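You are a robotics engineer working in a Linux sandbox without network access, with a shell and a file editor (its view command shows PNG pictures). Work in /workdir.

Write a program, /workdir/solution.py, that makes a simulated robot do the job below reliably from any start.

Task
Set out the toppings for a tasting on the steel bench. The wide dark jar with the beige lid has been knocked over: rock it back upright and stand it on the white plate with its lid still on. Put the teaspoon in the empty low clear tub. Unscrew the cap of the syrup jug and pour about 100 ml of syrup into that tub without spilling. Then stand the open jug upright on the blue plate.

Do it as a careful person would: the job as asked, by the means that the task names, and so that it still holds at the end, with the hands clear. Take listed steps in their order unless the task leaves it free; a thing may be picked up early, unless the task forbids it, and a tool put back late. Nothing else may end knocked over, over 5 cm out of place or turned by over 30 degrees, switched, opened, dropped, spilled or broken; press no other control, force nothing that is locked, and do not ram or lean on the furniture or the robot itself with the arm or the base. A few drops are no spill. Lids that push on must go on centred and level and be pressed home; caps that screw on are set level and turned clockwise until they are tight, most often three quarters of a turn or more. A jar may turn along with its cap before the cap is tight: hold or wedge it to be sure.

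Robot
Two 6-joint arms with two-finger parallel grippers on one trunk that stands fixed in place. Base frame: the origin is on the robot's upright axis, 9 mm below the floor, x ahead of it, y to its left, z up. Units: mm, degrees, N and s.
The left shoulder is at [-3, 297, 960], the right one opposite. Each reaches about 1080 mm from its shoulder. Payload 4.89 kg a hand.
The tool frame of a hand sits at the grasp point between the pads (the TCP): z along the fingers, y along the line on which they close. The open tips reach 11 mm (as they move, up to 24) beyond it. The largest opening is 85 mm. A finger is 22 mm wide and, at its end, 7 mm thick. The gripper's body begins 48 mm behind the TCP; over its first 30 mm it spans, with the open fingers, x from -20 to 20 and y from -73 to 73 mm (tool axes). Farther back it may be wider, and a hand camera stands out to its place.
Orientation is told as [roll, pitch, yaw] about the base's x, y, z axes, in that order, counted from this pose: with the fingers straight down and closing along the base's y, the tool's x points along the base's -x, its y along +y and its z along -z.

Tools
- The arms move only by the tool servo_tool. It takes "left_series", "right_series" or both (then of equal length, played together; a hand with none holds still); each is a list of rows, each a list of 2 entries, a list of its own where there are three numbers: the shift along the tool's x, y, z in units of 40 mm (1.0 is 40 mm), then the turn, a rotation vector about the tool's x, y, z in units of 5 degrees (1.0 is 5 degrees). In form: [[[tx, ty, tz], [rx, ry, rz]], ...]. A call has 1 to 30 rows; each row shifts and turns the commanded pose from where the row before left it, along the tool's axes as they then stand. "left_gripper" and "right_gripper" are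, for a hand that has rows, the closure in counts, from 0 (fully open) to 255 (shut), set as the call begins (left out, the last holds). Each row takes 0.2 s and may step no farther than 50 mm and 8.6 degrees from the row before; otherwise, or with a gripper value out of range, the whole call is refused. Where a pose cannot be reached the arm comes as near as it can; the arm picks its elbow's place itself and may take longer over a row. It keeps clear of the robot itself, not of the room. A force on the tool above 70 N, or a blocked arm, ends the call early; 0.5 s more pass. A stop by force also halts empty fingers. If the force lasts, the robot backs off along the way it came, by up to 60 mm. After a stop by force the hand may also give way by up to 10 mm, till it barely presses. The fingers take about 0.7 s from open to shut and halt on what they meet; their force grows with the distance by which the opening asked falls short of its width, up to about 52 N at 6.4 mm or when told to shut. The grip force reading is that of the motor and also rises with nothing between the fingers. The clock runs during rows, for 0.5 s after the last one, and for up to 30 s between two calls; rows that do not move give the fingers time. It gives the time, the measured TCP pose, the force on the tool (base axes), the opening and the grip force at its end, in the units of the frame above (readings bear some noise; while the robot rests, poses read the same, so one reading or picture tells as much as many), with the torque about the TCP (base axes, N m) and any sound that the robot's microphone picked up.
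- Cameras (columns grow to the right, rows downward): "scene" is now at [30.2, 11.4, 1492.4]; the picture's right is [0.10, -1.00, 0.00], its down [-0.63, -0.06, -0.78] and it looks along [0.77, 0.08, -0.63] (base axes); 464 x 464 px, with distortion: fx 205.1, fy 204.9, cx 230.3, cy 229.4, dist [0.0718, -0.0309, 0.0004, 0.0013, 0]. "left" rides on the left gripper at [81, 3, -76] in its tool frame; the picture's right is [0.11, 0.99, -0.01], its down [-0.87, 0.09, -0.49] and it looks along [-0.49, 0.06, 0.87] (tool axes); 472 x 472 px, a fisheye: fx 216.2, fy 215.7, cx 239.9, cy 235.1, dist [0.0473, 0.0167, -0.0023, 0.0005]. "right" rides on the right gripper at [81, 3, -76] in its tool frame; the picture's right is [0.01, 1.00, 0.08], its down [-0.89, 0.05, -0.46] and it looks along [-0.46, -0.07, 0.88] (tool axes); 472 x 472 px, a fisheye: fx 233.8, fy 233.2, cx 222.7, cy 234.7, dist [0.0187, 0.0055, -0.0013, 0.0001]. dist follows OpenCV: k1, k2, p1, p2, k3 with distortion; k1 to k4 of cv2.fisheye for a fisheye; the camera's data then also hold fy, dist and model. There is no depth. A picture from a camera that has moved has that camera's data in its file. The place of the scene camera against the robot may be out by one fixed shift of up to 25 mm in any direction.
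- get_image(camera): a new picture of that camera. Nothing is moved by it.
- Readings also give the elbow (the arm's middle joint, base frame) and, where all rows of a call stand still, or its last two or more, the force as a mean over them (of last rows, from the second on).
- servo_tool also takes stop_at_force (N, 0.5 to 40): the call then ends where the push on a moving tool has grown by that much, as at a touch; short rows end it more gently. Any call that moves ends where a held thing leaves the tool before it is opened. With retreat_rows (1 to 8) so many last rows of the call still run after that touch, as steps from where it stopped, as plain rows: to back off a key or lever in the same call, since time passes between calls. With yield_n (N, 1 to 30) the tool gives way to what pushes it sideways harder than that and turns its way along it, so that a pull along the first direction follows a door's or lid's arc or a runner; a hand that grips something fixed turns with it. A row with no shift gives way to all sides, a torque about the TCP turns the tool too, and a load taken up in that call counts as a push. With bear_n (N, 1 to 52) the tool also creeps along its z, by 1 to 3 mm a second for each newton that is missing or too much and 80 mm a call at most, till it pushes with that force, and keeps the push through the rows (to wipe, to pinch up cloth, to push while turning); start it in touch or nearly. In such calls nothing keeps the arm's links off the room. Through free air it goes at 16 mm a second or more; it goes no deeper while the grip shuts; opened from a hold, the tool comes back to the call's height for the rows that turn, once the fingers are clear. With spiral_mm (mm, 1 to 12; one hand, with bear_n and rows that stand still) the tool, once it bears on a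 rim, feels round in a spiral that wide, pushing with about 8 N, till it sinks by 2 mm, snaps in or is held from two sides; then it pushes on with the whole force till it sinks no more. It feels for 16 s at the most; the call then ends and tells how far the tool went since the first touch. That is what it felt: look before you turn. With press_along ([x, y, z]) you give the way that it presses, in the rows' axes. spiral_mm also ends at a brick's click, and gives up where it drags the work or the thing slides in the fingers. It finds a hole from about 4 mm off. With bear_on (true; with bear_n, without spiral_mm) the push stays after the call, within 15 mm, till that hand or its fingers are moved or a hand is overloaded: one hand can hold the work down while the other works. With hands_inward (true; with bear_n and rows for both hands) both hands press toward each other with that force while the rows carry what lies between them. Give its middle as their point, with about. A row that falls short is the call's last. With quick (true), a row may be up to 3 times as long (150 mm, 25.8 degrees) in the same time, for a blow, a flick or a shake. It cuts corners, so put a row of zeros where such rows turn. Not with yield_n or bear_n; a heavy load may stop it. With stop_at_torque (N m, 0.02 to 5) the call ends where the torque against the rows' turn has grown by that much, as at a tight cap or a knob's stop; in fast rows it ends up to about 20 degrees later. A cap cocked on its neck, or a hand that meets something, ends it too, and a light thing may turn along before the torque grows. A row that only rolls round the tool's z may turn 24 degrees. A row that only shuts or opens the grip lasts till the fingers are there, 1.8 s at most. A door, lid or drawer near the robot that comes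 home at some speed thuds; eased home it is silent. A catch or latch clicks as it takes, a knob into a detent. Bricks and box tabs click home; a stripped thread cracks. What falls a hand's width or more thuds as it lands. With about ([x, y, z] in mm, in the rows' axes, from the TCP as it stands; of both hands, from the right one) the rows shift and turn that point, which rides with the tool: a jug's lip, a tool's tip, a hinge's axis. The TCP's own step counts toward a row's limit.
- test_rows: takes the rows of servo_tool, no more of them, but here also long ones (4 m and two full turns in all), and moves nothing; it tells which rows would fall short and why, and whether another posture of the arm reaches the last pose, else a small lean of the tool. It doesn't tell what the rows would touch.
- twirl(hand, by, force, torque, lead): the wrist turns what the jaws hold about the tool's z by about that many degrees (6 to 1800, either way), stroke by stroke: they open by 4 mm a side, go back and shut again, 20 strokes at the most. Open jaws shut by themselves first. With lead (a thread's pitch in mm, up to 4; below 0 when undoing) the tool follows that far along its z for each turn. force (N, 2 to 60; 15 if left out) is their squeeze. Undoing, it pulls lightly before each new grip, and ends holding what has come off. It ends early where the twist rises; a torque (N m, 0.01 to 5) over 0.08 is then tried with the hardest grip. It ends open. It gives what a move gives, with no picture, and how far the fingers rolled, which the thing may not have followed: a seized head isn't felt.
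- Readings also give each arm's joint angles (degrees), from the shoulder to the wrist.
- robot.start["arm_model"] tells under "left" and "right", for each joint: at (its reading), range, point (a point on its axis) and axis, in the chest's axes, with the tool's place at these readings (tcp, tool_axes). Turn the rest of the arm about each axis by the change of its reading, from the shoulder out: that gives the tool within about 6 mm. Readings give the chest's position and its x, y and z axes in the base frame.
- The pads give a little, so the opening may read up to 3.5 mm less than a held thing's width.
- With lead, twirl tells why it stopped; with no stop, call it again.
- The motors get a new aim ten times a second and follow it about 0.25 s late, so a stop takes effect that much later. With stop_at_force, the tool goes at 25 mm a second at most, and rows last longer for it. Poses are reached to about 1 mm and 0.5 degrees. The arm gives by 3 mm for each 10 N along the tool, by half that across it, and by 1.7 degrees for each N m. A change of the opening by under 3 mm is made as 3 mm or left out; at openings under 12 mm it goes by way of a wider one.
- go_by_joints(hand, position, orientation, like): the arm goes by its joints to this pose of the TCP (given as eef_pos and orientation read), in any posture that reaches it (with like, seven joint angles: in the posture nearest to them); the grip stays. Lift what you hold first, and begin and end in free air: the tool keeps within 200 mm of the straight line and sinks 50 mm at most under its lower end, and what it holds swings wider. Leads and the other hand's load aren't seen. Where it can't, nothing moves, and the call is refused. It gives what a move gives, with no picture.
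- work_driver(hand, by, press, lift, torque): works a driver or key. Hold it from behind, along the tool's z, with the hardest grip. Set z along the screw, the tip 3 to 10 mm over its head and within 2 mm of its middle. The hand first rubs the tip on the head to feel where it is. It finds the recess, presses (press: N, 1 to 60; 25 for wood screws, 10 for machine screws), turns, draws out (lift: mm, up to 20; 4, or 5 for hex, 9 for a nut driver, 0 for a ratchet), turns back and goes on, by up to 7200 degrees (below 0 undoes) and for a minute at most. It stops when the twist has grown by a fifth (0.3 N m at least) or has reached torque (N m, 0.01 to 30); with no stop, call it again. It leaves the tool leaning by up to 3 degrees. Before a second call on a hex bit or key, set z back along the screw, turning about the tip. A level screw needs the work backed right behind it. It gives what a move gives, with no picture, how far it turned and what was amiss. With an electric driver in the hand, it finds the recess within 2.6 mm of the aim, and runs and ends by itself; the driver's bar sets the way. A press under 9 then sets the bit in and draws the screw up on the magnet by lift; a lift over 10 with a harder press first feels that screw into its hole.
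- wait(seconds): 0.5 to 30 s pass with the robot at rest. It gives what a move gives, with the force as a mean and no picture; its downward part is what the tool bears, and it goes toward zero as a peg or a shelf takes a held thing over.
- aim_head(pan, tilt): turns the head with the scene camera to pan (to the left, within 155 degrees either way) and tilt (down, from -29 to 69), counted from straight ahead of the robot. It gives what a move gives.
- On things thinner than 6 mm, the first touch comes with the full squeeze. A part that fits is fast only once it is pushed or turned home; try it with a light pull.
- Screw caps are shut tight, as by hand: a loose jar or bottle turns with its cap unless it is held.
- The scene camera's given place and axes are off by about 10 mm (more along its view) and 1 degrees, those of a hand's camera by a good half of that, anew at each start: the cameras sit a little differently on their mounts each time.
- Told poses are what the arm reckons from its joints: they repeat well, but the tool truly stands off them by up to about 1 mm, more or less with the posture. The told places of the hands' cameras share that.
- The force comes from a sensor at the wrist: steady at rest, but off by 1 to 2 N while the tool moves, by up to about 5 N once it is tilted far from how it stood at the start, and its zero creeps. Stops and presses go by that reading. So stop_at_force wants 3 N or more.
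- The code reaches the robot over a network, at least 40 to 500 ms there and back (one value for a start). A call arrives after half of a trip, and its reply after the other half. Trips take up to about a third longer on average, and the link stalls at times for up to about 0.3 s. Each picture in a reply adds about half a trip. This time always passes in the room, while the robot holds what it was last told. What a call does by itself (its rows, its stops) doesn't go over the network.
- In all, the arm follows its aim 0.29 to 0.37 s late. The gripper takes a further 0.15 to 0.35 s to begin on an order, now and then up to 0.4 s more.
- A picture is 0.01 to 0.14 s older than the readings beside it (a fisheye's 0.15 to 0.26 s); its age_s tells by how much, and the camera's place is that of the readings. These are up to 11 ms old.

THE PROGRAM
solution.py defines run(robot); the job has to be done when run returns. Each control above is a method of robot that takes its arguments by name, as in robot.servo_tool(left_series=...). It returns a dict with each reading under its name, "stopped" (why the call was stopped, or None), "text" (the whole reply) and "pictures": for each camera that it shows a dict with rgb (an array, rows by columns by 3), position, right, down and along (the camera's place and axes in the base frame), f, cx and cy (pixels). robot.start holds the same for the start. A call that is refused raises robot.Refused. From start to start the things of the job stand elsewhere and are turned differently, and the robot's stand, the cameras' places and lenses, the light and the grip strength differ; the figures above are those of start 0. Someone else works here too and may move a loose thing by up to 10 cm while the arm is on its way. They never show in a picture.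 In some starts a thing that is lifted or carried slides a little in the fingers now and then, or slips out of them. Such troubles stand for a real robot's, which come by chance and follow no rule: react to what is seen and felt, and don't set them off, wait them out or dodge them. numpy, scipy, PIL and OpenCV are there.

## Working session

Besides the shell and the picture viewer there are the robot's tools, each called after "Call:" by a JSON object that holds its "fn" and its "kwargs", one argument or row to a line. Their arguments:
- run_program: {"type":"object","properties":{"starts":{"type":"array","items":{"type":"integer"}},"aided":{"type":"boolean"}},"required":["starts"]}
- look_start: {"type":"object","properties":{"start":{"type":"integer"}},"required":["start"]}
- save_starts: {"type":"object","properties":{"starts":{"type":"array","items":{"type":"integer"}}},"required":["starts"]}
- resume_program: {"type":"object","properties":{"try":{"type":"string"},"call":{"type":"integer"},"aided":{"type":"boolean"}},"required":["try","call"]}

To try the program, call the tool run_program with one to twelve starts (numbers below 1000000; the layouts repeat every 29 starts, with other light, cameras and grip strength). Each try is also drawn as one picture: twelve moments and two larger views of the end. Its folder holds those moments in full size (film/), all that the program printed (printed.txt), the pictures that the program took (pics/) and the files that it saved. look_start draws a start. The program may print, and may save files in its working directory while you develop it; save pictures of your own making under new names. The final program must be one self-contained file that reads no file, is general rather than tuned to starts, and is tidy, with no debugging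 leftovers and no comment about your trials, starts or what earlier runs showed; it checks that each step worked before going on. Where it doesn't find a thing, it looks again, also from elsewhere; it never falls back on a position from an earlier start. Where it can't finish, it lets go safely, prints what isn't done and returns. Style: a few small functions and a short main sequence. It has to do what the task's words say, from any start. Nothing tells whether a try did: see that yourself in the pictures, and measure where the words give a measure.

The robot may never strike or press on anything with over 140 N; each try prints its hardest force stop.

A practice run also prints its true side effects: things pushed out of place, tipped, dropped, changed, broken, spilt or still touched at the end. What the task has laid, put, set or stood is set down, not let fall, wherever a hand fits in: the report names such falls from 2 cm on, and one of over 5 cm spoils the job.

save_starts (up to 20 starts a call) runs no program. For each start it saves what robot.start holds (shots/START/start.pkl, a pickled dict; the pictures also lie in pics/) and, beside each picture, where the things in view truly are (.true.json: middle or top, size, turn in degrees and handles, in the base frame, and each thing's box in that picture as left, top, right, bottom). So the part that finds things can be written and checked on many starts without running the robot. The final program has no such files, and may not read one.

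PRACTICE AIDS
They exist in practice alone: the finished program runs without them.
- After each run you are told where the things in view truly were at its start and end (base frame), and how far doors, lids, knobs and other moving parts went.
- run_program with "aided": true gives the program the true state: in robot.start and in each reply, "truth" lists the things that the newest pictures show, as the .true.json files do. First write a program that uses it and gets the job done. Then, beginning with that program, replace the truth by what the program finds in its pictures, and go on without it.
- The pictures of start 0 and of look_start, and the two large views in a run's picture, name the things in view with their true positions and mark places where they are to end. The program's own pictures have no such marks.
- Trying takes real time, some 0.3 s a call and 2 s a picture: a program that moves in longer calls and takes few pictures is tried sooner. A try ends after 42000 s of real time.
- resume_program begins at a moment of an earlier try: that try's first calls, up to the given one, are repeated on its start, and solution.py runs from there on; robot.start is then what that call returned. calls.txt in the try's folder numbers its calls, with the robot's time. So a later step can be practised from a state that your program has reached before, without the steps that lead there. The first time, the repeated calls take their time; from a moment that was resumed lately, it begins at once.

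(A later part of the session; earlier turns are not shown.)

```bash
cd /workdir && cat src/c_find.py
```

```text
# ---------------------------------------------------------------- what the things look like
# Each function scores many guesses at once: `at` is where the thing stands, `ahead` the way it points,
# and `blur` how far the guess may be off.

ROUND = heading(np.arange(0, 360, 10))
BOTH = np.array([1, -1])[:, None, None, None]
TUB_FLOOR_RADIUS, TUB_FLARE = 39.7, 1 / 6


def unit(vectors):
    return vectors / np.linalg.norm(vectors, axis=-1, keepdims=True)


def along(first, last, count):
    return np.linspace(first, last, count)[:, None]


def disc(view, layer, centre, radius, blur, full):
    return view.edge(layer, centre + radius * ROUND, blur * ROUND, full)


def drum(view, layer, at, radius, heights, blur, full):
    """Contrast round an upright cylinder whose outline runs at one height on the near side, at another behind."""
    near = (ROUND * (view.eye - at)).sum(-1, keepdims=True) > radius
    return disc(view, layer, at + np.where(near, *heights) * UP, radius, blur, full)


def flanks(view, layer, centres, axis, radius, blur, full):
    """Contrast along the two straight outlines of a round body."""
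    ray = centres - view.eye
    across = BOTH * unit(np.cross(axis, ray))
    return view.edge(layer, centres + radius * across, blur * across, full).mean(0)


def white_plate(view, at, ahead, blur):
    face = view.read(view.grey, at + 15 * UP + 80 * ROUND)
    uneven = np.median(np.nan_to_num(abs(face - np.roll(face, 3, -1)), nan=1), -1)
    lighter = disc(view, view.grey, at + 19 * UP, 100, blur, 0.4)
    warmer = disc(view, view.blue, at + 19 * UP, 100, blur, -0.1)
    return np.maximum(lighter, (lighter + 2 * warmer) / 3) - uneven


def blue_plate(view, at, ahead, blur):
    return disc(view, view.blue, at + 19 * UP, 100, blur, 1)


def tub(view, at, ahead, blur):
    rim, wide = at + 59 * UP + 50.25 * ROUND, cv2.dilate(view.lines, np.ones((3, 3)))
    lines = wide if blur > 3 else (wide + view.lines) / 2
    rise = view.read(lines, rim) - view.read(view.lines, rim + BOTH * (blur + 4) * ROUND).max(0)
    return np.nan_to_num(np.tanh(rise / 0.15)).mean(-1)


def cap(view, at, ahead, blur):
    return drum(view, view.red, at, 20.5, (0, 20), blur, 0.7)


def jug_cap(view, at, ahead, blur):
    return cap(view, at + 188 * UP, ahead, blur)


def jug_mouth(view, at, ahead, blur):
    shoulder = (view.read(view.grey, at + 160 * UP + 34 * ROUND) > 4.2).mean(-1)
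    return shoulder * drum(view, view.grey, at, 13.3, (205, 177), blur, -1.5)


def jug_handle(view, at, ahead, blur):
    bar, across = at + 180 * UP + along(24, 50, 12) * ahead, BOTH * np.cross(UP, ahead)
    middle, flank, beside = (view.read(view.grey, bar + offset * across) for offset in (0, 4, 7.5))
    ridge = np.tanh((middle - flank) / 0.1).min(0).clip(0) + 0.6 * np.tanh(abs(flank - beside) / 0.1).min(0)
    pale = (np.hypot(view.read(view.red, bar), view.read(view.yellow, bar)) < 0.25) & (middle[0] > 4.2)
    return np.nan_to_num(pale * ridge).mean(-1)


def capped_jug(view, at, ahead, blur):
    return jug_cap(view, at, ahead, blur) + 0.1 * jug_handle(view, at, ahead, blur)


def open_jug(view, at, ahead, blur):
    return jug_mouth(view, at, ahead, blur) + 0.1 * jug_handle(view, at, ahead, blur)


def standing_jar(view, at, ahead, blur):
    return drum(view, view.beige, at, 40.5, (134, 155), blur, 0.6)


def lying_jar(view, at, ahead, blur):
    centre = at + 46 * UP
    across = unit(np.cross(ahead, view.eye - centre))
    angles = along(0.2, np.pi - 0.2, 10)
    near = np.cos(angles) * across + np.sin(angles) * np.cross(across, ahead)

    def end(layer, middle, way, radius, full):
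        shows = (way * (view.eye - middle)).sum(-1, keepdims=True) > 0
        return view.edge(layer, middle + radius * np.where(shows, -near, near), blur * (way - shows * near), full)

    shoulder = np.nan_to_num(np.tanh(2 * (4.2 - view.read(view.grey, centre + 28 * ahead + 42 * near)))).mean(-1)
    return np.mean([end(view.beige, centre - 10.5 * ahead, -ahead, 40.5, 0.6),
                    end(view.beige, centre + 10.5 * ahead, ahead, 40.5, 0.6),
                    flanks(view, view.beige, centre + along(-6, 6, 3) * ahead, ahead, 40.5, blur, 0.6),
                    flanks(view, view.grey, centre + along(45, 140, 10) * ahead, ahead, 45, blur + 4, -0.6),
                    end(view.grey, centre + 143 * ahead, ahead, 44, -0.6), shoulder], 0)


def spoon_shape(view, at, ahead, blur):
    across = unit(np.cross(UP, ahead))
    up, outward = np.cross(ahead, across), ROUND[:, :1] * ahead + ROUND[:, 1:2] * across
    rim = at + 10 * up + 12 * outward + 8 * ROUND[:, :1] * ahead
    stem = at - along(30, 112, 14) * ahead + along(13, 3, 14) * up
    rise = view.read(view.grain, stem) - view.read(view.grain, stem + BOTH * (5 + 2 * blur) * across).max(0)
    bowl = view.contrast(view.grain, rim, rim + (4 + 2 * blur) * outward, 1.5)
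    handle = np.nan_to_num(np.tanh(rise / 1.5)).mean(-1)
    return (bowl + handle + np.minimum(bowl, handle)) / 3


def spoon(view, at, ahead, blur):
    around = at + (87 * ROUND[:, :1] - 45) * ahead + 32 * ROUND[:, 1:2] * np.cross(UP, ahead)
    return spoon_shape(view, at, ahead, blur) * np.nan_to_num(view.read(view.bare, around)).mean(-1) ** 2


def tub_with_spoon(view, at, ahead, blur):
    stem, across = at - along(5, 68, 16) * ahead + along(31, 83, 16) * UP, BOTH * np.cross(UP, ahead)
    bowl = at + 19 * ahead + 16 * UP
    leaning = (view.contrast(view.grain, stem + 2.5 * across, stem + 11 * across, 1).mean(0)
               + 0.3 * view.contrast(view.grain, bowl + 8 * ROUND, bowl + 26 * ROUND, 1))
    return tub(view, at, ahead, blur) + 0.2 * (leaning - 0.45)


def spoon_bowl(view, at, ahead, blur):
    return view.contrast(view.grain, at + 9 * UP + 12 * ROUND, at + 9 * UP + 36 * ROUND, 1.5)


def syrup_in(view, at):
    """The millilitres in the tub, from the depth at which a filling of its shape fits the amber outline."""
    light = np.exp(view.grey - (view.red + 2 * view.yellow) / 3)
    near = ROUND @ (view.eye - at) - TUB_FLOOR_RADIUS > TUB_FLARE * (view.eye - at)[2]

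    def score(guesses):
        heights = np.where(near, 0, guesses[:, 2:])[..., None]
        outline = at + guesses[:, None] * [1, 1, 0] + heights * UP + (TUB_FLOOR_RADIUS + TUB_FLARE * heights) * ROUND
        return view.edge(light, outline, ROUND, -300)

    covered = (view.read(view.blue, at + along(20, 34, 4)[:, None] * ROUND) < -0.35).mean()
    if covered < 0.5:
        return 15 * covered
    guesses = grid(range(-8, 9, 2), range(-8, 9, 2), range(0, 50, 3))
    depth = climb(score, guesses[score(guesses).argmax()], [1, 1, 2])[0][2] - 1
    return np.pi * depth * (TUB_FLOOR_RADIUS + TUB_FLARE * (1 + depth / 2)) ** 2 / 1000


def jar_lid(view, at, ahead, blur):
    return np.nan_to_num(view.read(view.beige, at + 46 * UP + 25 * ROUND)).mean(-1)


@dataclass
class Kind:
    looks: Callable     # its score
    cue: Callable       # a score that needs no direction; the same function for a round thing
    blur: float         # the step at which the cue still finds it
    sure: float         # the least score that counts as found
    sight: tuple        # how to look at it: height to aim at, distance, pitch
    posts: list         # upright cylinders that enclose it: how far ahead, height, radius


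JUG_POSTS = [(0, 150, 49), (0, 210, 22), (42, 190, 14)]
KINDS = {
    "white plate": Kind(white_plate, white_plate, 20, 0.4, (0, 360, 58), [(0, 20, 100)]),
    "blue plate": Kind(blue_plate, blue_plate, 20, 0.35, (0, 360, 58), [(0, 20, 100)]),
    "lying jar": Kind(lying_jar, jar_lid, 12, 0.4, (46, 290, 70), [(20, 92, 50), (65, 92, 50), (110, 92, 52)]),
    "jar": Kind(standing_jar, standing_jar, 12, 0.5, (150, 230, 75), [(0, 156, 46)]),
    "spoon": Kind(spoon, spoon_bowl, 6, 0.52, (0, 300, 66), [(0, 14, 23), (-45, 14, 15), (-100, 10, 17)]),
    "tub": Kind(tub, tub, 6, 0.6, (30, 300, 58), [(0, 61, 51)]),
    "tub with spoon": Kind(tub_with_spoon, tub, 6, 0.6, (30, 300, 58), [(0, 61, 51), (-62, 92, 16)]),
    "jug": Kind(capped_jug, jug_cap, 8, 0.5, (205, 200, 90), JUG_POSTS),
    "open jug": Kind(open_jug, jug_mouth, 4, 0.65, (205, 200, 90), JUG_POSTS),
    "cap": Kind(cap, cap, 8, 0.4, (10, 300, 75), [(0, 20, 21)]),
}


def scorer(view, looks, level, blur):
    """A score function for rows of (x, y, yaw)."""
    def score(guesses):
        return np.concatenate([looks(view, (part * [1, 1, 0] + level * UP)[:, None], heading(part[:, 2:]), blur)
                               for part in np.array_split(guesses, len(guesses) // 2000 + 1)])
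    return score


def fit(view, kind, guess, level):
    """Refine a guess (x, y, yaw). Returns the score, the place and the yaw."""
    fine = max(1.2, np.linalg.norm(view.eye - [*guess[:2], level + kind.sight[0]]) / 140)
    for blur in (max(kind.blur / 2, fine), fine):
        steps = [blur, blur, blur * (kind.looks is not kind.cue)]
        guess, score = climb(scorer(view, kind.looks, level, blur), guess, steps, 2)
    return score, np.array([*guess[:2], level]), guess[2]


def search(view, kind, places, count):
    """The fits at the likeliest few of many places."""
    guesses, level = places * [1, 1, 0], places[0, 2]
    cues, fits = scorer(view, kind.cue, level, kind.blur)(guesses), []
    for _ in range(count):
        guess = guesses[cues.argmax()]
        cues[apart(guesses, guess) < 40] = -np.inf
        if kind.looks is not kind.cue:
            guess, _ = climb(scorer(view, kind.cue, level, kind.blur / 3), guess, [kind.blur / 2] * 2 + [0], 2)
            span = np.arange(-2, 3) * kind.blur
            turned = guess + grid(span, span, np.arange(0, 360, 4))
            guess = turned[scorer(view, kind.looks, level, kind.blur / 2)(turned).argmax()]
        fits.append(fit(view, kind, guess, level))
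    return fits
```

```bash
cd /workdir && cat src/d_bench.py src/e_carry.py
```

```text
# ---------------------------------------------------------------- what is known of the bench

def posts_of(name, at, yaw):
    """Upright cylinders (x, y, top, radius) that enclose a thing."""
    return np.array([[*(at + ahead * heading(yaw) + top * UP), radius] for ahead, top, radius in KINDS[name].posts])


def gap(balls, posts):
    beside = apart(balls[:, None], posts) - posts[:, 3]
    above = balls[:, None, 2] - posts[:, 2]
    return (np.hypot(beside.clip(0), above.clip(0)) - balls[:, 3:]).min(initial=np.inf)


class Bench:
    """The arms, the height of the bench top and the place and yaw of each thing that has been seen on it."""

    def __init__(self, robot):
        self.robot = robot
        self.arms = [Arm(robot, "right"), Arm(robot, "left")]
        for arm in self.arms:
            arm.lens_error = lens_error(View(robot.start["pictures"][arm.name], arm.aim, np.zeros(3)))
        self.facing = robot.start["head pan, tilt"][0]
        self.level = USUAL_BENCH_HEIGHT
        self.things, self.clutter, self.outline = {}, np.zeros((0, 4)), None
        self.syrup, self.pours = 0, 0
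        self.active, self.view, self.sides = None, None, deque([0, 35, -35])

    def spot(self, ahead, left):
        return ahead * heading(self.facing) + left * heading(self.facing + 90) + self.level * UP

    def cells(self, step):
        return self.spot(np.arange(450, 1200, step)[:, None, None], np.arange(-750, 750, step)[:, None])

    def floor(self, at, *but):
        """The point of the bench or of a plate that lies under a place."""
        on_plate = any("plate" in name and apart(at, self.things[name][0]) < 50 for name in self.things.keys() - but)
        return np.array([*at[:2], self.level + PLATE_FLOOR * on_plate])

    def posts(self, *but):
        return np.vstack([self.clutter, *(posts_of(name, *self.things[name]) for name in self.things.keys() - but)])

    def room(self, at, *but):
        """How far a place is from other things and from the edge of what is known to be bench."""
        posts = self.posts(*but)
        return min((apart(posts, at) - posts[:, 3]).min(), cv2.pointPolygonTest(self.outline, at[:2], True))

    def free_spots(self, near, room, *but):
        spots = [at for at in self.cells(35).reshape(-1, 3) if self.room(at, *but) > room]
        return sorted(spots, key=lambda at: apart(at, near))

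    def allows(self, arm, poses, opening, posts, spare=0):
        """Whether the arm can pass through the poses clear of the posts and without unwinding its wrist."""
        last = None
        for pose in poses:
            q = arm.joints(pose, slack=-spare)
            if q is None or (last is not None and abs(q[5] - last[5]) > 120):
                return False
            balls = arm.balls(q, opening)
            if gap(balls, posts) < 5 + 2 * spare or lowest(balls[FINGER_BALLS:]) < self.level + 8:
                return False
            last = q
        return True

    def arms_for(self, at):
        return sorted(self.arms, key=lambda arm: apart(arm.base, at) - 200 * (arm is self.active))

    def park(self, arm):
        arm.travel((arm.mirror @ PARKED, DOWN), self.level + OVERHEAD)

    def go(self, arm, pose):
        """Bring one arm to a pose, over everything on the bench and with the other arm out of the way."""
        for other in self.arms:
            if other is not arm and self.active is not arm:
                self.park(other)
        self.active = arm
        arm.travel(pose, self.level + OVERHEAD)

    def picture(self):
        arm = self.active
        arm.send([STILL])
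        self.view = View(self.robot.get_image(camera=arm.name)["pictures"][arm.name], arm.pose(), arm.lens_error)
        return self.view

    def look(self, point, distance, pitch, side=0):
        """A picture of a point. From the robot's side and at a slant, the steel doesn't glare."""
        for flatter, swerve in itertools.product(range(0, pitch - 20, 7), (0, 0.5, 1)):
            for arm in self.arms_for(point):
                azimuth = self.facing + side + swerve * wrap(bearing(point - arm.base) - self.facing - side)
                rolled = [pitched(azimuth, pitch - flatter, roll) for roll in fanned(30)]
                for pose in [(point - distance * axes[:, 2] - axes @ arm.lens, axes) for axes in rolled]:
                    if self.allows(arm, [pose], OPEN, self.posts(), spare=5):
                        self.go(arm, pose)
                        return self.picture()
        raise Trouble("no camera can get to see that place")

    def survey(self, side=0):
        return [self.look(self.spot(850, left), 500, 58, side) for left in (420, 150, -100, -300, -500)]

    def candidates(self, views, names):
        """Where a thing may be, as (name, place, yaw), those first on which the pictures agree best."""
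        found = []
        for name in names:
            fits = [search(view, KINDS[name], self.cells(KINDS[name].blur).reshape(-1, 3), 6) for view in views]
            for score, at, yaw in itertools.chain(*fits):
                support = sum(max(s * (apart(place, at) < 30) for s, place, _ in seen) for seen in fits)
                found.append(((support + score) / KINDS[name].sure, name, at, yaw))
        kept = []
        for _, name, at, yaw in sorted(found, key=lambda entry: -entry[0]):
            if all(apart(at, other[1]) > 60 for other in kept):
                kept.append((name, at, yaw))
        return kept

    def triangulate(self, views, name):
        _, at, _ = self.candidates(views, [name])[0]
        return climb(lambda places: sum(KINDS[name].cue(view, places[:, None], X, 3) for view in views), at, [4] * 3)[0]

    def confirm(self, names, name, near, side=0):
        """Look closely around a place for a thing in any of its states, and note it. Returns the state or None."""
        for _ in range(3):
            height, distance, pitch = KINDS[name].sight
            view = self.look(near + height * UP, distance, pitch - abs(side) // 3, side)
            places = self.floor(near, name) + grid(range(-140, 141, 4), range(-140, 141, 4), [0])
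            fits = [(score / KINDS[state].sure, state, at, yaw)
                    for state in names for score, at, yaw in search(view, KINDS[state], places, 3)]
            belief, name, at, yaw = max(fits, key=lambda entry: entry[0])
            if belief < 1:
                return None
            self.forget(*names)
            self.things[name] = at, yaw
            if apart(at, near) < 20:
                break
            near = at
        return name

    def forget(self, *names):
        self.things = {name: thing for name, thing in self.things.items() if name not in names}

    def hunt(self, names, views):
        """Look closely at what a survey shows; failing that, survey again from either side."""
        for side in (None, -25, 25):
            for name, at, _ in self.candidates(self.survey(side) if side else views, names)[:3]:
                if state := self.confirm(names, name, at):
                    return state
        raise Lost(f"the {names[0]} is nowhere to be seen")

    def locate(self, *names):
        """Find a thing afresh, first where it was and then anywhere. Returns the state that it is in."""
        for name in self.things.keys() & names:
            for side in self.sides:
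                if state := self.confirm(names, name, self.things[name][0], side):
                    return state
        return self.hunt(names, self.survey())

    def front_edge(self, views):
        """The distance and the bearing of the bench's front edge, where bright steel gives way to darker floor."""
        lines = grid(range(400, 800, 5), self.facing + np.arange(-30, 30))
        inward = heading(lines[:, 1:])
        points = lines[:, :1, None] * inward + along(-500, 500, 50) * np.cross(UP, inward) + self.level * UP
        lit = [np.where(cv2.erode(view.grey, np.ones((9, 9))) > 3.5, view.grey, np.nan) for view in views]
        return lines[sum(view.edge(layer, points, -7 * inward, 0.2) for view, layer in zip(views, lit)).argmax()]

    def draw_outline(self, edge, inward):
        """Known to be bench top is what lies between the things, and between them and the front edge."""
        points = np.vstack([post[:3] + (post[3] + 15) * ROUND for post in self.posts()])
        depth = points @ heading(inward) - edge
        corners = np.vstack([points - np.outer(back, heading(inward)) for back in (depth, depth.clip(max=0))])
        self.outline = cv2.convexHull(np.float32(corners[:, :2]))

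    def map_clutter(self, views):
        """Note what else stands on the bench: whatever no picture shows as bare steel or tape."""
        cells, bare = self.cells(5), []
        rings = [post[:3] + (post[3] + 15) * ROUND for post in self.posts()]
        for view in views:
            tape = np.float32((view.yellow > 0.7) & (view.red > 0))
            layer = np.maximum(view.bare, cv2.dilate(tape, np.ones((13, 13))))
            for ring in rings:
                corners = np.transpose(view.pixels(np.vstack([ring + 10 * UP, ring * [1, 1, 0] + self.level * UP])))
                cv2.fillConvexPoly(layer, cv2.convexHull(np.int32(corners)), np.nan)
            bare.append(view.read(layer, cells))
        taken = cv2.erode(np.uint8(np.fmax.reduce(bare) < 0.5), np.ones((3, 3)))[::3, ::3]
        self.clutter = np.insert(cells[::3, ::3][taken > 0] + 55 * UP, 3, 15, axis=1)

    def feel_level(self):
        """Touch a free spot with the fingertips to learn the height of the bench."""
        for at in self.free_spots(self.spot(750, -150), 80):
            for arm in self.arms_for(at):
                touch = holding(at, pitched(bearing(at - arm.base), 90), SHUT_TIPS)
                if self.allows(arm, [shifted(touch, 50 * UP), touch], 0, self.posts(), spare=10):
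                    self.go(arm, shifted(touch, 50 * UP))
                    arm.grip(0)
                    felt = arm.follow([shifted(touch, -50 * UP)], step=2.5, stop_at_force=5)
                    tips = arm.aim[0][2] - SHUT_TIPS
                    arm.move(shifted(touch, 50 * UP))
                    arm.grip(OPEN)
                    if felt:
                        return tips
        raise Trouble("the bench top can't be felt")

    def take_stock(self):
        views = self.survey()
        self.level = np.median([self.triangulate(views, name)[2] for name in ("blue plate", "white plate", "jug")])
        for names in (["jug"], ["jar", "lying jar"], ["white plate"], ["blue plate"], ["spoon"], ["tub"]):
            self.hunt(names, views)
        self.draw_outline(*self.front_edge(views))
        self.map_clutter(views)
        self.level = self.feel_level()
        self.things = {name: (at * [1, 1, 0] + self.level * UP, yaw) for name, (at, yaw) in self.things.items()}


# ---------------------------------------------------------------- picking up and setting down

@dataclass
class Hold:
    """How a thing is gripped."""
    opening: float      # of the fingers as they come and go
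    width: float        # of the thing between them
    grasps: list        # tool poses in the thing's own frame, the best first
    shows: bool = True  # whether the hand's camera can make the thing out from just above such a grasp


def all_round(height, ahead, pitches, azimuths=fanned(15)):
    return [holding(height * UP, pitched(azimuth, pitch, roll), ahead)
            for pitch in pitches for roll in ((0,) if pitch == 90 else (0, 180)) for azimuth in azimuths]


def spoon_grasps():
    """Across the stem, with the lowest corner of the fingertips just off the bench."""
    slants = sorted(grid((90, 75, 60, 100, 45, 115, 130, 140), fanned(11, 22), (0, 180)), key=lambda s: abs(s[0] - 85) + 3 * abs(s[1]))
    turned = [turn(X, lean) @ pitched(0, pitch, roll) for pitch, lean, roll in slants]
    return [holding(-56 * X + (1.5 + abs(axes[2]) @ [11, 12, 11]) * UP, axes, SHUT_TIPS - 11) for axes in turned]


OFF_HANDLE = [turned + side for turned in fanned(15, 30) for side in (0, 180)]
HOLDS = {
    "lying jar": Hold(OPEN, 81, []),
    "jar": Hold(OPEN, 81, all_round(146, 0, (90, 70, 50))),
    "spoon": Hold(26, 7, spoon_grasps()),
    "jug": Hold(60, 41, all_round(206, 11, (90, 65, 45, 30))),
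    "open jug": Hold(55, 32, all_round(194, 10, (90, 65, 45, 30, 22), OFF_HANDLE), shows=False),
    "cap": Hold(60, 41, all_round(18, 11, (90, 65, 45))),
}
HANDLE = Hold(35, 10, [])
HOVER = 70 * UP


def slid(start, end, count):
    """Evenly spaced frames from one to another."""
    spin = Rotation.from_matrix(end[1] @ start[1].T).as_rotvec(degrees=True)
    return [(start[0] + part * (end[0] - start[0]), turn(spin, part) @ start[1]) for part in np.linspace(0, 1, count)]


def route(bench, name, start, end):
    """Frames that take a thing from just above one place to just above another, round what lies between or low over it."""
    posts, size = bench.posts(name), max(abs(ahead) + radius for ahead, _, radius in KINDS[name].posts)
    turning = (start[0] + end[0]) / 2 + grid(fanned(40, 160), fanned(40, 160), [0])
    turning = turning[[index == 0 or bench.room(at, name) > 40 for index, at in enumerate(turning)]]
    paths = np.concatenate([np.linspace(start[0], turning, 13)[:-1], np.linspace(turning, end[0], 13)])
    beside = apart(paths[:, :, None], posts) - posts[:, 3]
    crossed = (beside < beside[[0, -1]].min(0).clip(size - 12, size + 12) - 2).any(0)
    heights = np.where(crossed, posts[:, 2], 0).max(1, initial=max(start[0][2], end[0][2])) + 14
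    best = np.argmin(apart(start[0], turning) + apart(turning, end[0]) + 8 * heights)
    return [(np.array([*at[:2], heights[best]]), axes) for at, (_, axes) in zip(paths[::4, best], slid(start, end, 7))]


def lowest_first(bench, name, goals):
    return sorted(goals, key=lambda goal: route(bench, name, upright(*bench.things[name]), goal)[0][0][2] > bench.level + 40)


def plan_carry(bench, name, here, goals, posts):
    """An arm, a grasp and the thing's frames on its way to the first goal that can be served; None if there is none."""
    hold = HOLDS[name]
    usable = [(arm, grasp) for grasp in hold.grasps for arm in bench.arms_for(here[0])
              if bench.allows(arm, [within(here, grasp)], hold.opening, posts)]
    for goal in goals:
        for arm, grasp in usable:
            tipped_over = goal[1][2, 2] < 0.99 and within(goal, grasp)[1][2, 2] > -0.6
            if not tipped_over and bench.allows(arm, [within(goal, grasp)], hold.opening, posts):
                frames = [here, *route(bench, name, here, goal), goal]
                way = [within(frame, grasp) for frame in (shifted(here, HOVER), *frames, shifted(goal, HOVER))]
                if bench.allows(arm, way, hold.opening, posts):
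                    return arm, grasp, frames
    return None


def last_look(bench, name):
    """The small shift of a thing from where it was thought to be, as the hand's camera sees it from just above."""
    (at, yaw), axes = bench.things[name], bench.active.aim[1]
    score, seen, _ = fit(bench.picture(), KINDS[name], [*at[:2], yaw], at[2])
    print("DEV hover", name, round(score, 2), seen - at)
    across = unit(axes[:, 1] * [1, 1, 0])
    shift = across * ((seen - at) @ across)
    shift += (seen - at - shift) * axes[2, 2] ** 4    # the flatter the view, the less it tells of distance
    if score < 0.5 * KINDS[name].sure or np.linalg.norm(shift) > 10:
        raise Trouble(f"the {name} has moved")
    return shift


def approach(bench, arm, name, pose, hold):
    """Lower the fingers round a thing. Returns by how much the pose had to be shifted."""
    bench.go(arm, shifted(pose, HOVER))
    shift = last_look(bench, name) if hold.shows else np.zeros(3)
    arm.grip(hold.opening)
    arm.move(shifted(pose, shift + HOVER / 2))
    arm.move(shifted(pose, shift), step=5, stop_at_force=15)
    return shift


def holds(arm, hold):
    return hold.width - 4.5 < arm.read("opening") < hold.width + 3 and arm.read("grasp_force") > 5


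def seize(arm, hold):
    arm.grip(0)
    if not holds(arm, hold):
        raise Trouble("the fingers missed")


def pinch(arm, hold):
    """Grip no harder than need be, so that the thing can swivel between the pads."""
    for short in np.arange(2, 9, 2 / 3):
        arm.grip(hold.width - short)
        if arm.read("grasp_force") > 15:
            break
        arm.grip(hold.opening)
    if not holds(arm, hold):
        raise Trouble("the fingers missed")


def set_down(arm, pose):
    arm.move(shifted(pose, 12 * UP), step=5, stop_at_force=15)
    arm.follow([shifted(pose, -UP)], step=2.5, stop_at_force=15)


@contextmanager
def handling(bench, arm, hold):
    """However the work ends, the hand lets go and rises clear."""
    try:
        yield
    finally:
        arm.grip(hold.opening)
        arm.follow([shifted(arm.aim, HOVER)], step=12)
        arm.grip(OPEN)


def check_target(bench, name):
    """Look past what the hand holds at the thing that it is heading for."""
    at, yaw = bench.things[name]
    places = at + grid(range(-120, 121, 6), range(-120, 121, 6), [0])
    score, seen, _ = max(search(bench.picture(), KINDS[name], places, 3), key=lambda entry: entry[0])
    print("DEV target", name, round(score, 2), seen - at)
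    if score > 0.4:
        bench.things[name] = seen, yaw
        if apart(seen, at) > 14:
            raise Trouble(f"the {name} has moved")


def progress(arm, way):
    return np.argmin([np.linalg.norm(pose[0] - arm.aim[0]) for pose in way])


def planned(bench, planner, name, *but):
    """The plan that a planner finds among the other things. If only the jug is in its way, that is stood aside first."""
    if plan := planner(bench.posts(name, *but)):
        return plan
    others = bench.posts(name, "jug", *but)
    if not planner(others):
        raise Blocked(f"no arm has a way to move the {name}")
    at, yaw = bench.things[bench.locate("jug")]
    spots = (spot for spot in bench.free_spots(at, 80, "jug") if planner(np.vstack([others, [*spot + 210 * UP, 90]])))
    goals = [upright(spot, yaw + turned) for spot in itertools.islice(spots, 12) for turned in fanned(30, 30)]
    carry(bench, "jug", lowest_first(bench, "jug", goals))
    raise Trouble("the jug was in the way")


def carry(bench, name, goals, onto=None):
    """Pick a thing up and set it down at one of the goals; if what it is to stand on has gone, put it back."""
    here = upright(*bench.things[name])
    arm, grasp, frames = planned(bench, lambda posts: plan_carry(bench, name, here, goals, posts), name, onto)
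    hold, (first, *over, last) = HOLDS[name], [within(frame, grasp) for frame in frames]
    with handling(bench, arm, hold):
        shift = approach(bench, arm, name, first, hold)
        first, over[0] = shifted(first, shift), shifted(over[0], shift)
        seize(arm, hold)
        try:
            arm.move(over[0], step=7)
            arm.move(*over[1:], step=20)
            if onto:
                check_target(bench, onto)
            set_down(arm, last)
            bench.things[name] = frames[-1][0], bearing(frames[-1][1][:, 0])
        except Trouble:
            if holds(arm, hold):
                arm.move(*over[progress(arm, over)::-1], step=20)
                set_down(arm, first)
            else:
                bench.things[name] = bench.floor(frames[progress(arm, over) + 1][0]), bench.things[name][1]
            raise


def bring(bench, name, goals, onto=None):
    """Carry a thing to one of the goals or, if no arm can do that in one go, to a spot from which one can."""
    try:
        return carry(bench, name, goals, onto)
    except Blocked:
        at, yaw = bench.things[name]
    middle = np.mean([ahead for ahead, _, _ in KINDS[name].posts])
    for spot, turned in itertools.product(bench.free_spots((at + goals[0][0]) / 2, 85, name)[:80:2], fanned(45, 90)):
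        stop = upright(spot - middle * heading(yaw + turned), yaw + turned)
        if (plan_carry(bench, name, upright(at, yaw), [stop], bench.posts(name, "jug"))
                and plan_carry(bench, name, stop, goals, bench.posts(name, onto, "jug") + [0, 0, 5, 5])):
            return carry(bench, name, [stop])
    raise Blocked(f"no arm has a way to move the {name}")
```

```bash
cd /workdir && cat src/f_steps.py
```

```text
# ---------------------------------------------------------------- the jar and the spoon
# A step looks at how things stand, returns True if its part is done, and otherwise makes one move toward that.

def on_plate(bench, name, plate):
    """Whether a thing stands on the middle of a plate; if not, carry it there."""
    (at, yaw), centre = bench.things[name], bench.things[plate][0]
    if apart(at, centre) < 30:
        return True
    bring(bench, name, [upright(bench.floor(centre), yaw + turned) for turned in fanned(15)], onto=plate)
    return False


def rocking(at, yaw, pitches, roll):
    """Tool poses that raise the lid end of the lying jar while the edge of its base stays on the bench."""
    poses, stages = [], [0, 90 - pitches[2] + pitches[1], 90]    # in the second stage the hand turns with the jar
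    for angle in range(0, 91, 5):
        lid = turn(Y, angle) @ [-150, 0, 46]
        edge = [147 - min(92, lid[0] + 150), 0, -min(3, angle / 10)]
        poses.append(within(upright(at, yaw), (edge + lid, pitched(0, np.interp(angle, stages, pitches), roll))))
    return poses


def plan_rocking(bench, posts):
    at, yaw = bench.things["lying jar"]
    for pitches in ((60, 25, 90), (60, 25, 75), (85, 40, 90), (50, 20, 60), (45, 20, 45), (95, 70, 115), (100, 100, 120)):
        for arm, roll in itertools.product(bench.arms_for(at), (0, 180)):
            way = rocking(at, yaw, pitches, roll)
            if bench.allows(arm, [shifted(way[0], HOVER), *way, shifted(way[-1], HOVER)], OPEN, posts):
                return arm, way
    return None


def rock_upright(bench):
    arm, way = planned(bench, lambda posts: plan_rocking(bench, posts), "lying jar")
    hold = HOLDS["lying jar"]
    with handling(bench, arm, hold):
        shift = approach(bench, arm, "lying jar", way[0], hold)
        pinch(arm, hold)
        arm.move(*[shifted(pose, shift) for pose in way], step=10)
        at, yaw = bench.things.pop("lying jar")
        bench.things["jar"] = at + 101 * heading(yaw), yaw


def stand_jar(bench):
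    bench.locate("white plate")
    if bench.locate("jar", "lying jar") == "lying jar":
        rock_upright(bench)
        return False
    return on_plate(bench, "jar", "white plate")


def leaning_in(at, yaw):
    """The frame of a spoon that is about to rest in a tub, bowl down and handle over the rim."""
    return within(upright(at, yaw), (np.array([11, 0, 14]), turn(Y, 42)))


def put_spoon(bench):
    if bench.locate("tub", "tub with spoon") == "tub with spoon":
        bench.forget("spoon")
        return True
    bench.locate("spoon")
    tub_at, yaw = bench.things["tub"][0], bench.things["spoon"][1]
    rest, _ = plan_station(bench, "jug", "tub", "spoon")
    yaws = [yaw + turned for turned in fanned(15) if abs(wrap(yaw + turned - bearing(tub_at - rest))) > 85]
    bring(bench, "spoon", [leaning_in(tub_at, angle) for angle in yaws], onto="tub")
    return False


# ---------------------------------------------------------------- the syrup
# The full jug is too heavy to be tipped in the fingers alone. So they pinch its handle like a hinge, and the front
# edge of its base, the heel, rests on the unscrewed cap; that also lifts the neck over the rim of the tub.

HANGING = 22        # the jug's tilt when it hangs by its handle
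STEEPEST = 88
REST_TO_TUB = 212
PORTION, ENOUGH = 100, 88       # ml
ML_PER_DEGREE = 25


def tilted(at, yaw, tilt):
    """The frame of a jug that stood there and has been tipped over its heel, away from its handle."""
    heel, axes = np.array([-45, 0, 4]), turn(Y, -tilt)
    return within(upright(at, yaw), (heel - axes @ heel, axes))


def by_handle(frame, pitch):
    """The tool pose that pinches the bend of the handle, with the camera looking over the jug."""
    return holding(frame[0] + frame[1] @ [43, 0, 178], pitched(bearing(frame[1][:, 1]) + 90, pitch, 180), 11)


def pouring(rest, tub_at, tilt, steepest):
    """The tool pose with the heel on the cap; the jug is drawn back as needed to keep its shoulder off the rim."""
    way = unit(tub_at - rest)
    frame = tilted(tub_at - 255 * way + np.interp(tilt, [40, 60], [16, 20]) * UP, bearing(-way), tilt)
    lip = frame[0] + frame[1] @ [-16, 0, 205]
    return by_handle(shifted(frame, min(0, (tub_at - lip) @ way - 26) * way), min(45 + tilt, steepest))


def lifting(at, yaw, turning=True):
    """Tool poses that tip the jug up by its handle till it hangs, with or without the hand turning along."""
    way = [by_handle(tilted(at, yaw, tilt), 45 + turning * tilt) for tilt in np.linspace(0, HANGING, 5)]
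    return [*way, shifted(way[-1], 30 * UP)]


def plan_pour(bench, rest, tub_name, *but, spare=0):
    """The arm and its steepest pitch for a pour with the cap at `rest`, or None."""
    tub_at, spoon_yaw = bench.things[tub_name]
    way, but = unit(tub_at - rest), (tub_name, "cap", *but)
    strip = rest + along(-25, 120, 6) * way
    if (abs(apart(rest, tub_at) - REST_TO_TUB) > 7 or bench.room(rest, *but) < 45 + 2 * spare
            or gap(np.insert(strip, 3, 55 + 2 * spare, axis=1), bench.posts(*but)) < 0
            or (tub_name == "tub with spoon" and abs(wrap(bearing(way) - spoon_yaw)) < 55 + spare)):
        return None
    for steepest, arm in itertools.product((100, 88, 75), bench.arms_for(tub_at)):
        poses = [pouring(rest, tub_at, tilt, steepest) for tilt in np.linspace(HANGING, STEEPEST, 7)]
        if bench.allows(arm, [shifted(poses[0], HOVER / 2), *poses], 10, bench.posts(*but), spare):
            return arm, steepest
    return None


def is_stand(bench, arm, at, yaw, rest, *but, spare=0):
    """Whether the jug, standing so, can be unscrewed and then be taken by its handle."""
    posts = bench.posts("cap", *but)
    way = lifting(at, yaw)
    swept = np.insert(at - along(0, 45, 2) * heading(yaw) + along(0, 85, 2) * UP, 3, 58 + 2 * spare, axis=1)
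    return (110 + spare < apart(at, rest) < 270 - 2 * spare and bench.room(at, "cap", *but) > 60 + 2 * spare
            and gap(swept, posts) > 0
            and bench.allows(arm, [shifted(way[0], HOVER), *way], 35, posts, spare)
            and bench.allows(arm, [(at + 217 * UP + HOVER, pitched(bearing(at - arm.base), 90))], 60, posts, spare))


def plan_station(bench, jug, tub_name, *but):
    """A place for the cap, and the frames that the jug may be moved to for the pour; None if it can stay."""
    tub_at, (jug_at, jug_yaw) = bench.things[tub_name][0], bench.things[jug]
    rests = [(tub_at - REST_TO_TUB * heading(angle), 5) for angle in fanned(6)]
    rests += [(bench.things["cap"][0], 0)] if "cap" in bench.things else []
    plans = [(rest, spare, plan) for rest, spare in rests if (plan := plan_pour(bench, rest, tub_name, jug, *but, spare=spare))]

    def cost(entry):
        rest, spare, (_, steepest) = entry
        return 100 * spare - 3 * steepest - min(110, bench.room(rest, jug, "cap", *but))

    for rest, _, (arm, _) in sorted(plans, key=cost):
        behind = bearing(rest - tub_at)
        if abs(wrap(jug_yaw - behind)) < 115 and is_stand(bench, arm, jug_at, jug_yaw, rest, jug, *but):
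            return rest, None
        spots = sorted([jug_at, *bench.free_spots(rest, 70, jug, "cap", *but)], key=lambda at: 3 * apart(at, rest) + apart(at, jug_at))
        stands = (upright(at, behind + turned) for at in spots for turned in fanned(25, 100)
                  if is_stand(bench, arm, at, behind + turned, rest, jug, *but, spare=8))
        if stands := list(itertools.islice(stands, 30)):
            return rest, stands
    raise Lost("there is no room to pour beside the tub")


def loosen(arm, place, azimuth):
    """Break the cap loose while pressing the jug onto the bench, harder if it turns along."""
    for press in (10, 15, 20):
        arm.move((place - press * UP, pitched(azimuth, 90)), (place - press * UP, pitched(azimuth + 30, 90)), step=4, swing=3)
        twist = abs(arm.read("wrist_torque")[2])
        print("DEV loosen", press, twist, arm.read("force"), arm.read("grasp_force"))
        azimuth += 30
        arm.move((place, pitched(azimuth, 90)), step=4)
        if twist < 0.15:
            break
    return azimuth


def plan_unscrew(bench, rest):
    """An arm that can work on the cap from above, and its pose for setting the cap down."""
    at, _ = bench.things["jug"]
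    spots = [rest, *bench.free_spots(rest, 75)]
    for spot, arm, turned in itertools.product(spots, bench.arms_for(at), fanned(30, 150)):
        on_jug = at + 217 * UP + HOVER, pitched(bearing(at - arm.base), 90)
        on_bench = spot + 29 * UP, pitched(bearing(spot - arm.base) + turned, 90)
        if bench.allows(arm, [on_jug, shifted(on_bench, 220 * UP), on_bench], HOLDS["jug"].opening, bench.posts()):
            return arm, on_bench
    raise Blocked("no arm has a way to set the cap down")


def unscrew(bench, rest):
    arm, on_bench = plan_unscrew(bench, rest)
    hold, place = HOLDS["jug"], bench.things["jug"][0] + 217 * UP
    middle = bearing(place - arm.base)
    with handling(bench, arm, hold):
        place = place + approach(bench, arm, "jug", (place, pitched(middle - 45, 90)), hold)
        seize(arm, hold)
        azimuth = loosen(arm, place, middle - 45)
        for stroke in range(4):
            arm.grip(hold.opening)
            arm.move(*[(place, pitched(angle, 90)) for angle in np.linspace(azimuth, middle - 105, 4)], swing=8.5)
            empty, azimuth = arm.push(), middle + 105
            seize(arm, hold)
            arm.move(*[(place + turned / 105 * UP, pitched(middle - 105 + turned, 90)) for turned in (70, 140, 210)], swing=8.5)
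            place = arm.aim[0]
            if stroke > 0:
                arm.move(shifted(arm.aim, 8 * UP), step=4)
                load = empty - arm.push()
                print("DEV lift", stroke, load, arm.read("opening"))
                if load < 3:
                    break
                arm.move(shifted(arm.aim, -8 * UP), step=4)
        else:
            raise Trouble("the cap doesn't come off")
        bench.things["open jug"] = bench.things.pop("jug")
        bench.things["cap"] = bench.floor(on_bench[0]), 0
        arm.move(shifted(arm.aim, 30 * UP), (arm.aim[0] + 30 * UP, pitched(middle, 90)), shifted(on_bench, 220 * UP), shifted(on_bench, 25 * UP), step=25)
        set_down(arm, on_bench)


def open_syrup(bench):
    bench.locate("tub with spoon")
    if bench.locate("jug", "open jug") == "open jug":
        return True
    rest, stands = plan_station(bench, "jug", "tub with spoon")
    if stands:
        bring(bench, "jug", lowest_first(bench, "jug", stands))
    else:
        unscrew(bench, rest)
    return False


def meter(bench, tilting):
    """Pour in short dips, looking into the tub after each, till it holds the portion or no more comes."""
    tub_at, tilt, flow, dry = bench.things["tub with spoon"][0], 70, 0, 0
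    bench.syrup = syrup_in(bench.view, tub_at)
    while bench.syrup < 0.95 * PORTION and dry < 3:
        seconds = np.clip((PORTION - bench.syrup) / max(flow, 10), 0.6, 4 if flow > 1.5 else 1)
        if tilt == STEEPEST and dry:
            seconds = 6
        dip = [tilt - 4, *[tilt] * int(1 + 5 * seconds), tilt - 4, tilt - 8]
        bench.active.move(*map(tilting, dip), step=8, swing=3)
        before, bench.syrup = bench.syrup, syrup_in(bench.picture(), tub_at)
        flow = (bench.syrup - before) / (seconds + 0.3)
        print("DEV pour", round(tilt, 1), round(seconds, 1), round(bench.syrup), round(flow, 1), bench.active.read("force"), bench.active.read("wrist_torque"), bench.active.read("opening"))
        dry += tilt == STEEPEST and flow < 2
        tilt += (bench.syrup - before) / ML_PER_DEGREE + np.interp(flow, [0, 3, 6, 12], [1.7, 0.7, 0, -1])
        tilt = min(tilt, STEEPEST)
    bench.pours += 1


def pour(bench, arm, steepest):
    def tilting(tilt):
        return pouring(bench.things["cap"][0], bench.things["tub with spoon"][0], tilt, steepest)

    at, yaw = bench.things["open jug"]
    with handling(bench, arm, HANDLE):
        at = at + approach(bench, arm, "open jug", lifting(at, yaw)[0], HANDLE)
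        pinch(arm, HANDLE)
        on_cap = [shifted(tilting(HANGING), 14 * UP), *map(tilting, range(HANGING, 65, 6))]
        try:
            arm.move(*lifting(at, yaw), *on_cap, step=10, swing=3)
            check_target(bench, "tub with spoon")
            meter(bench, tilting)
        finally:
            back = [*lifting(at, yaw, turning=False), *on_cap]
            if holds(arm, HANDLE):
                arm.move(*back[progress(arm, back)::-1], step=10, swing=3)


def pour_syrup(bench):
    if bench.syrup > ENOUGH or bench.pours == 2:
        return True
    bench.locate("tub with spoon")
    bench.locate("cap")
    bench.locate("open jug")
    rest, stands = plan_station(bench, "open jug", "tub with spoon")
    if stands:
        bring(bench, "open jug", lowest_first(bench, "open jug", stands))
    elif apart(rest, bench.things["cap"][0]) > 0:
        bring(bench, "cap", [upright(rest, turned) for turned in fanned(30)])
    else:
        pour(bench, *plan_pour(bench, rest, "tub with spoon", "open jug"))
    return False


def stand_jug(bench):
    bench.locate("blue plate")
    bench.locate("open jug")
    return on_plate(bench, "open jug", "blue plate")
```

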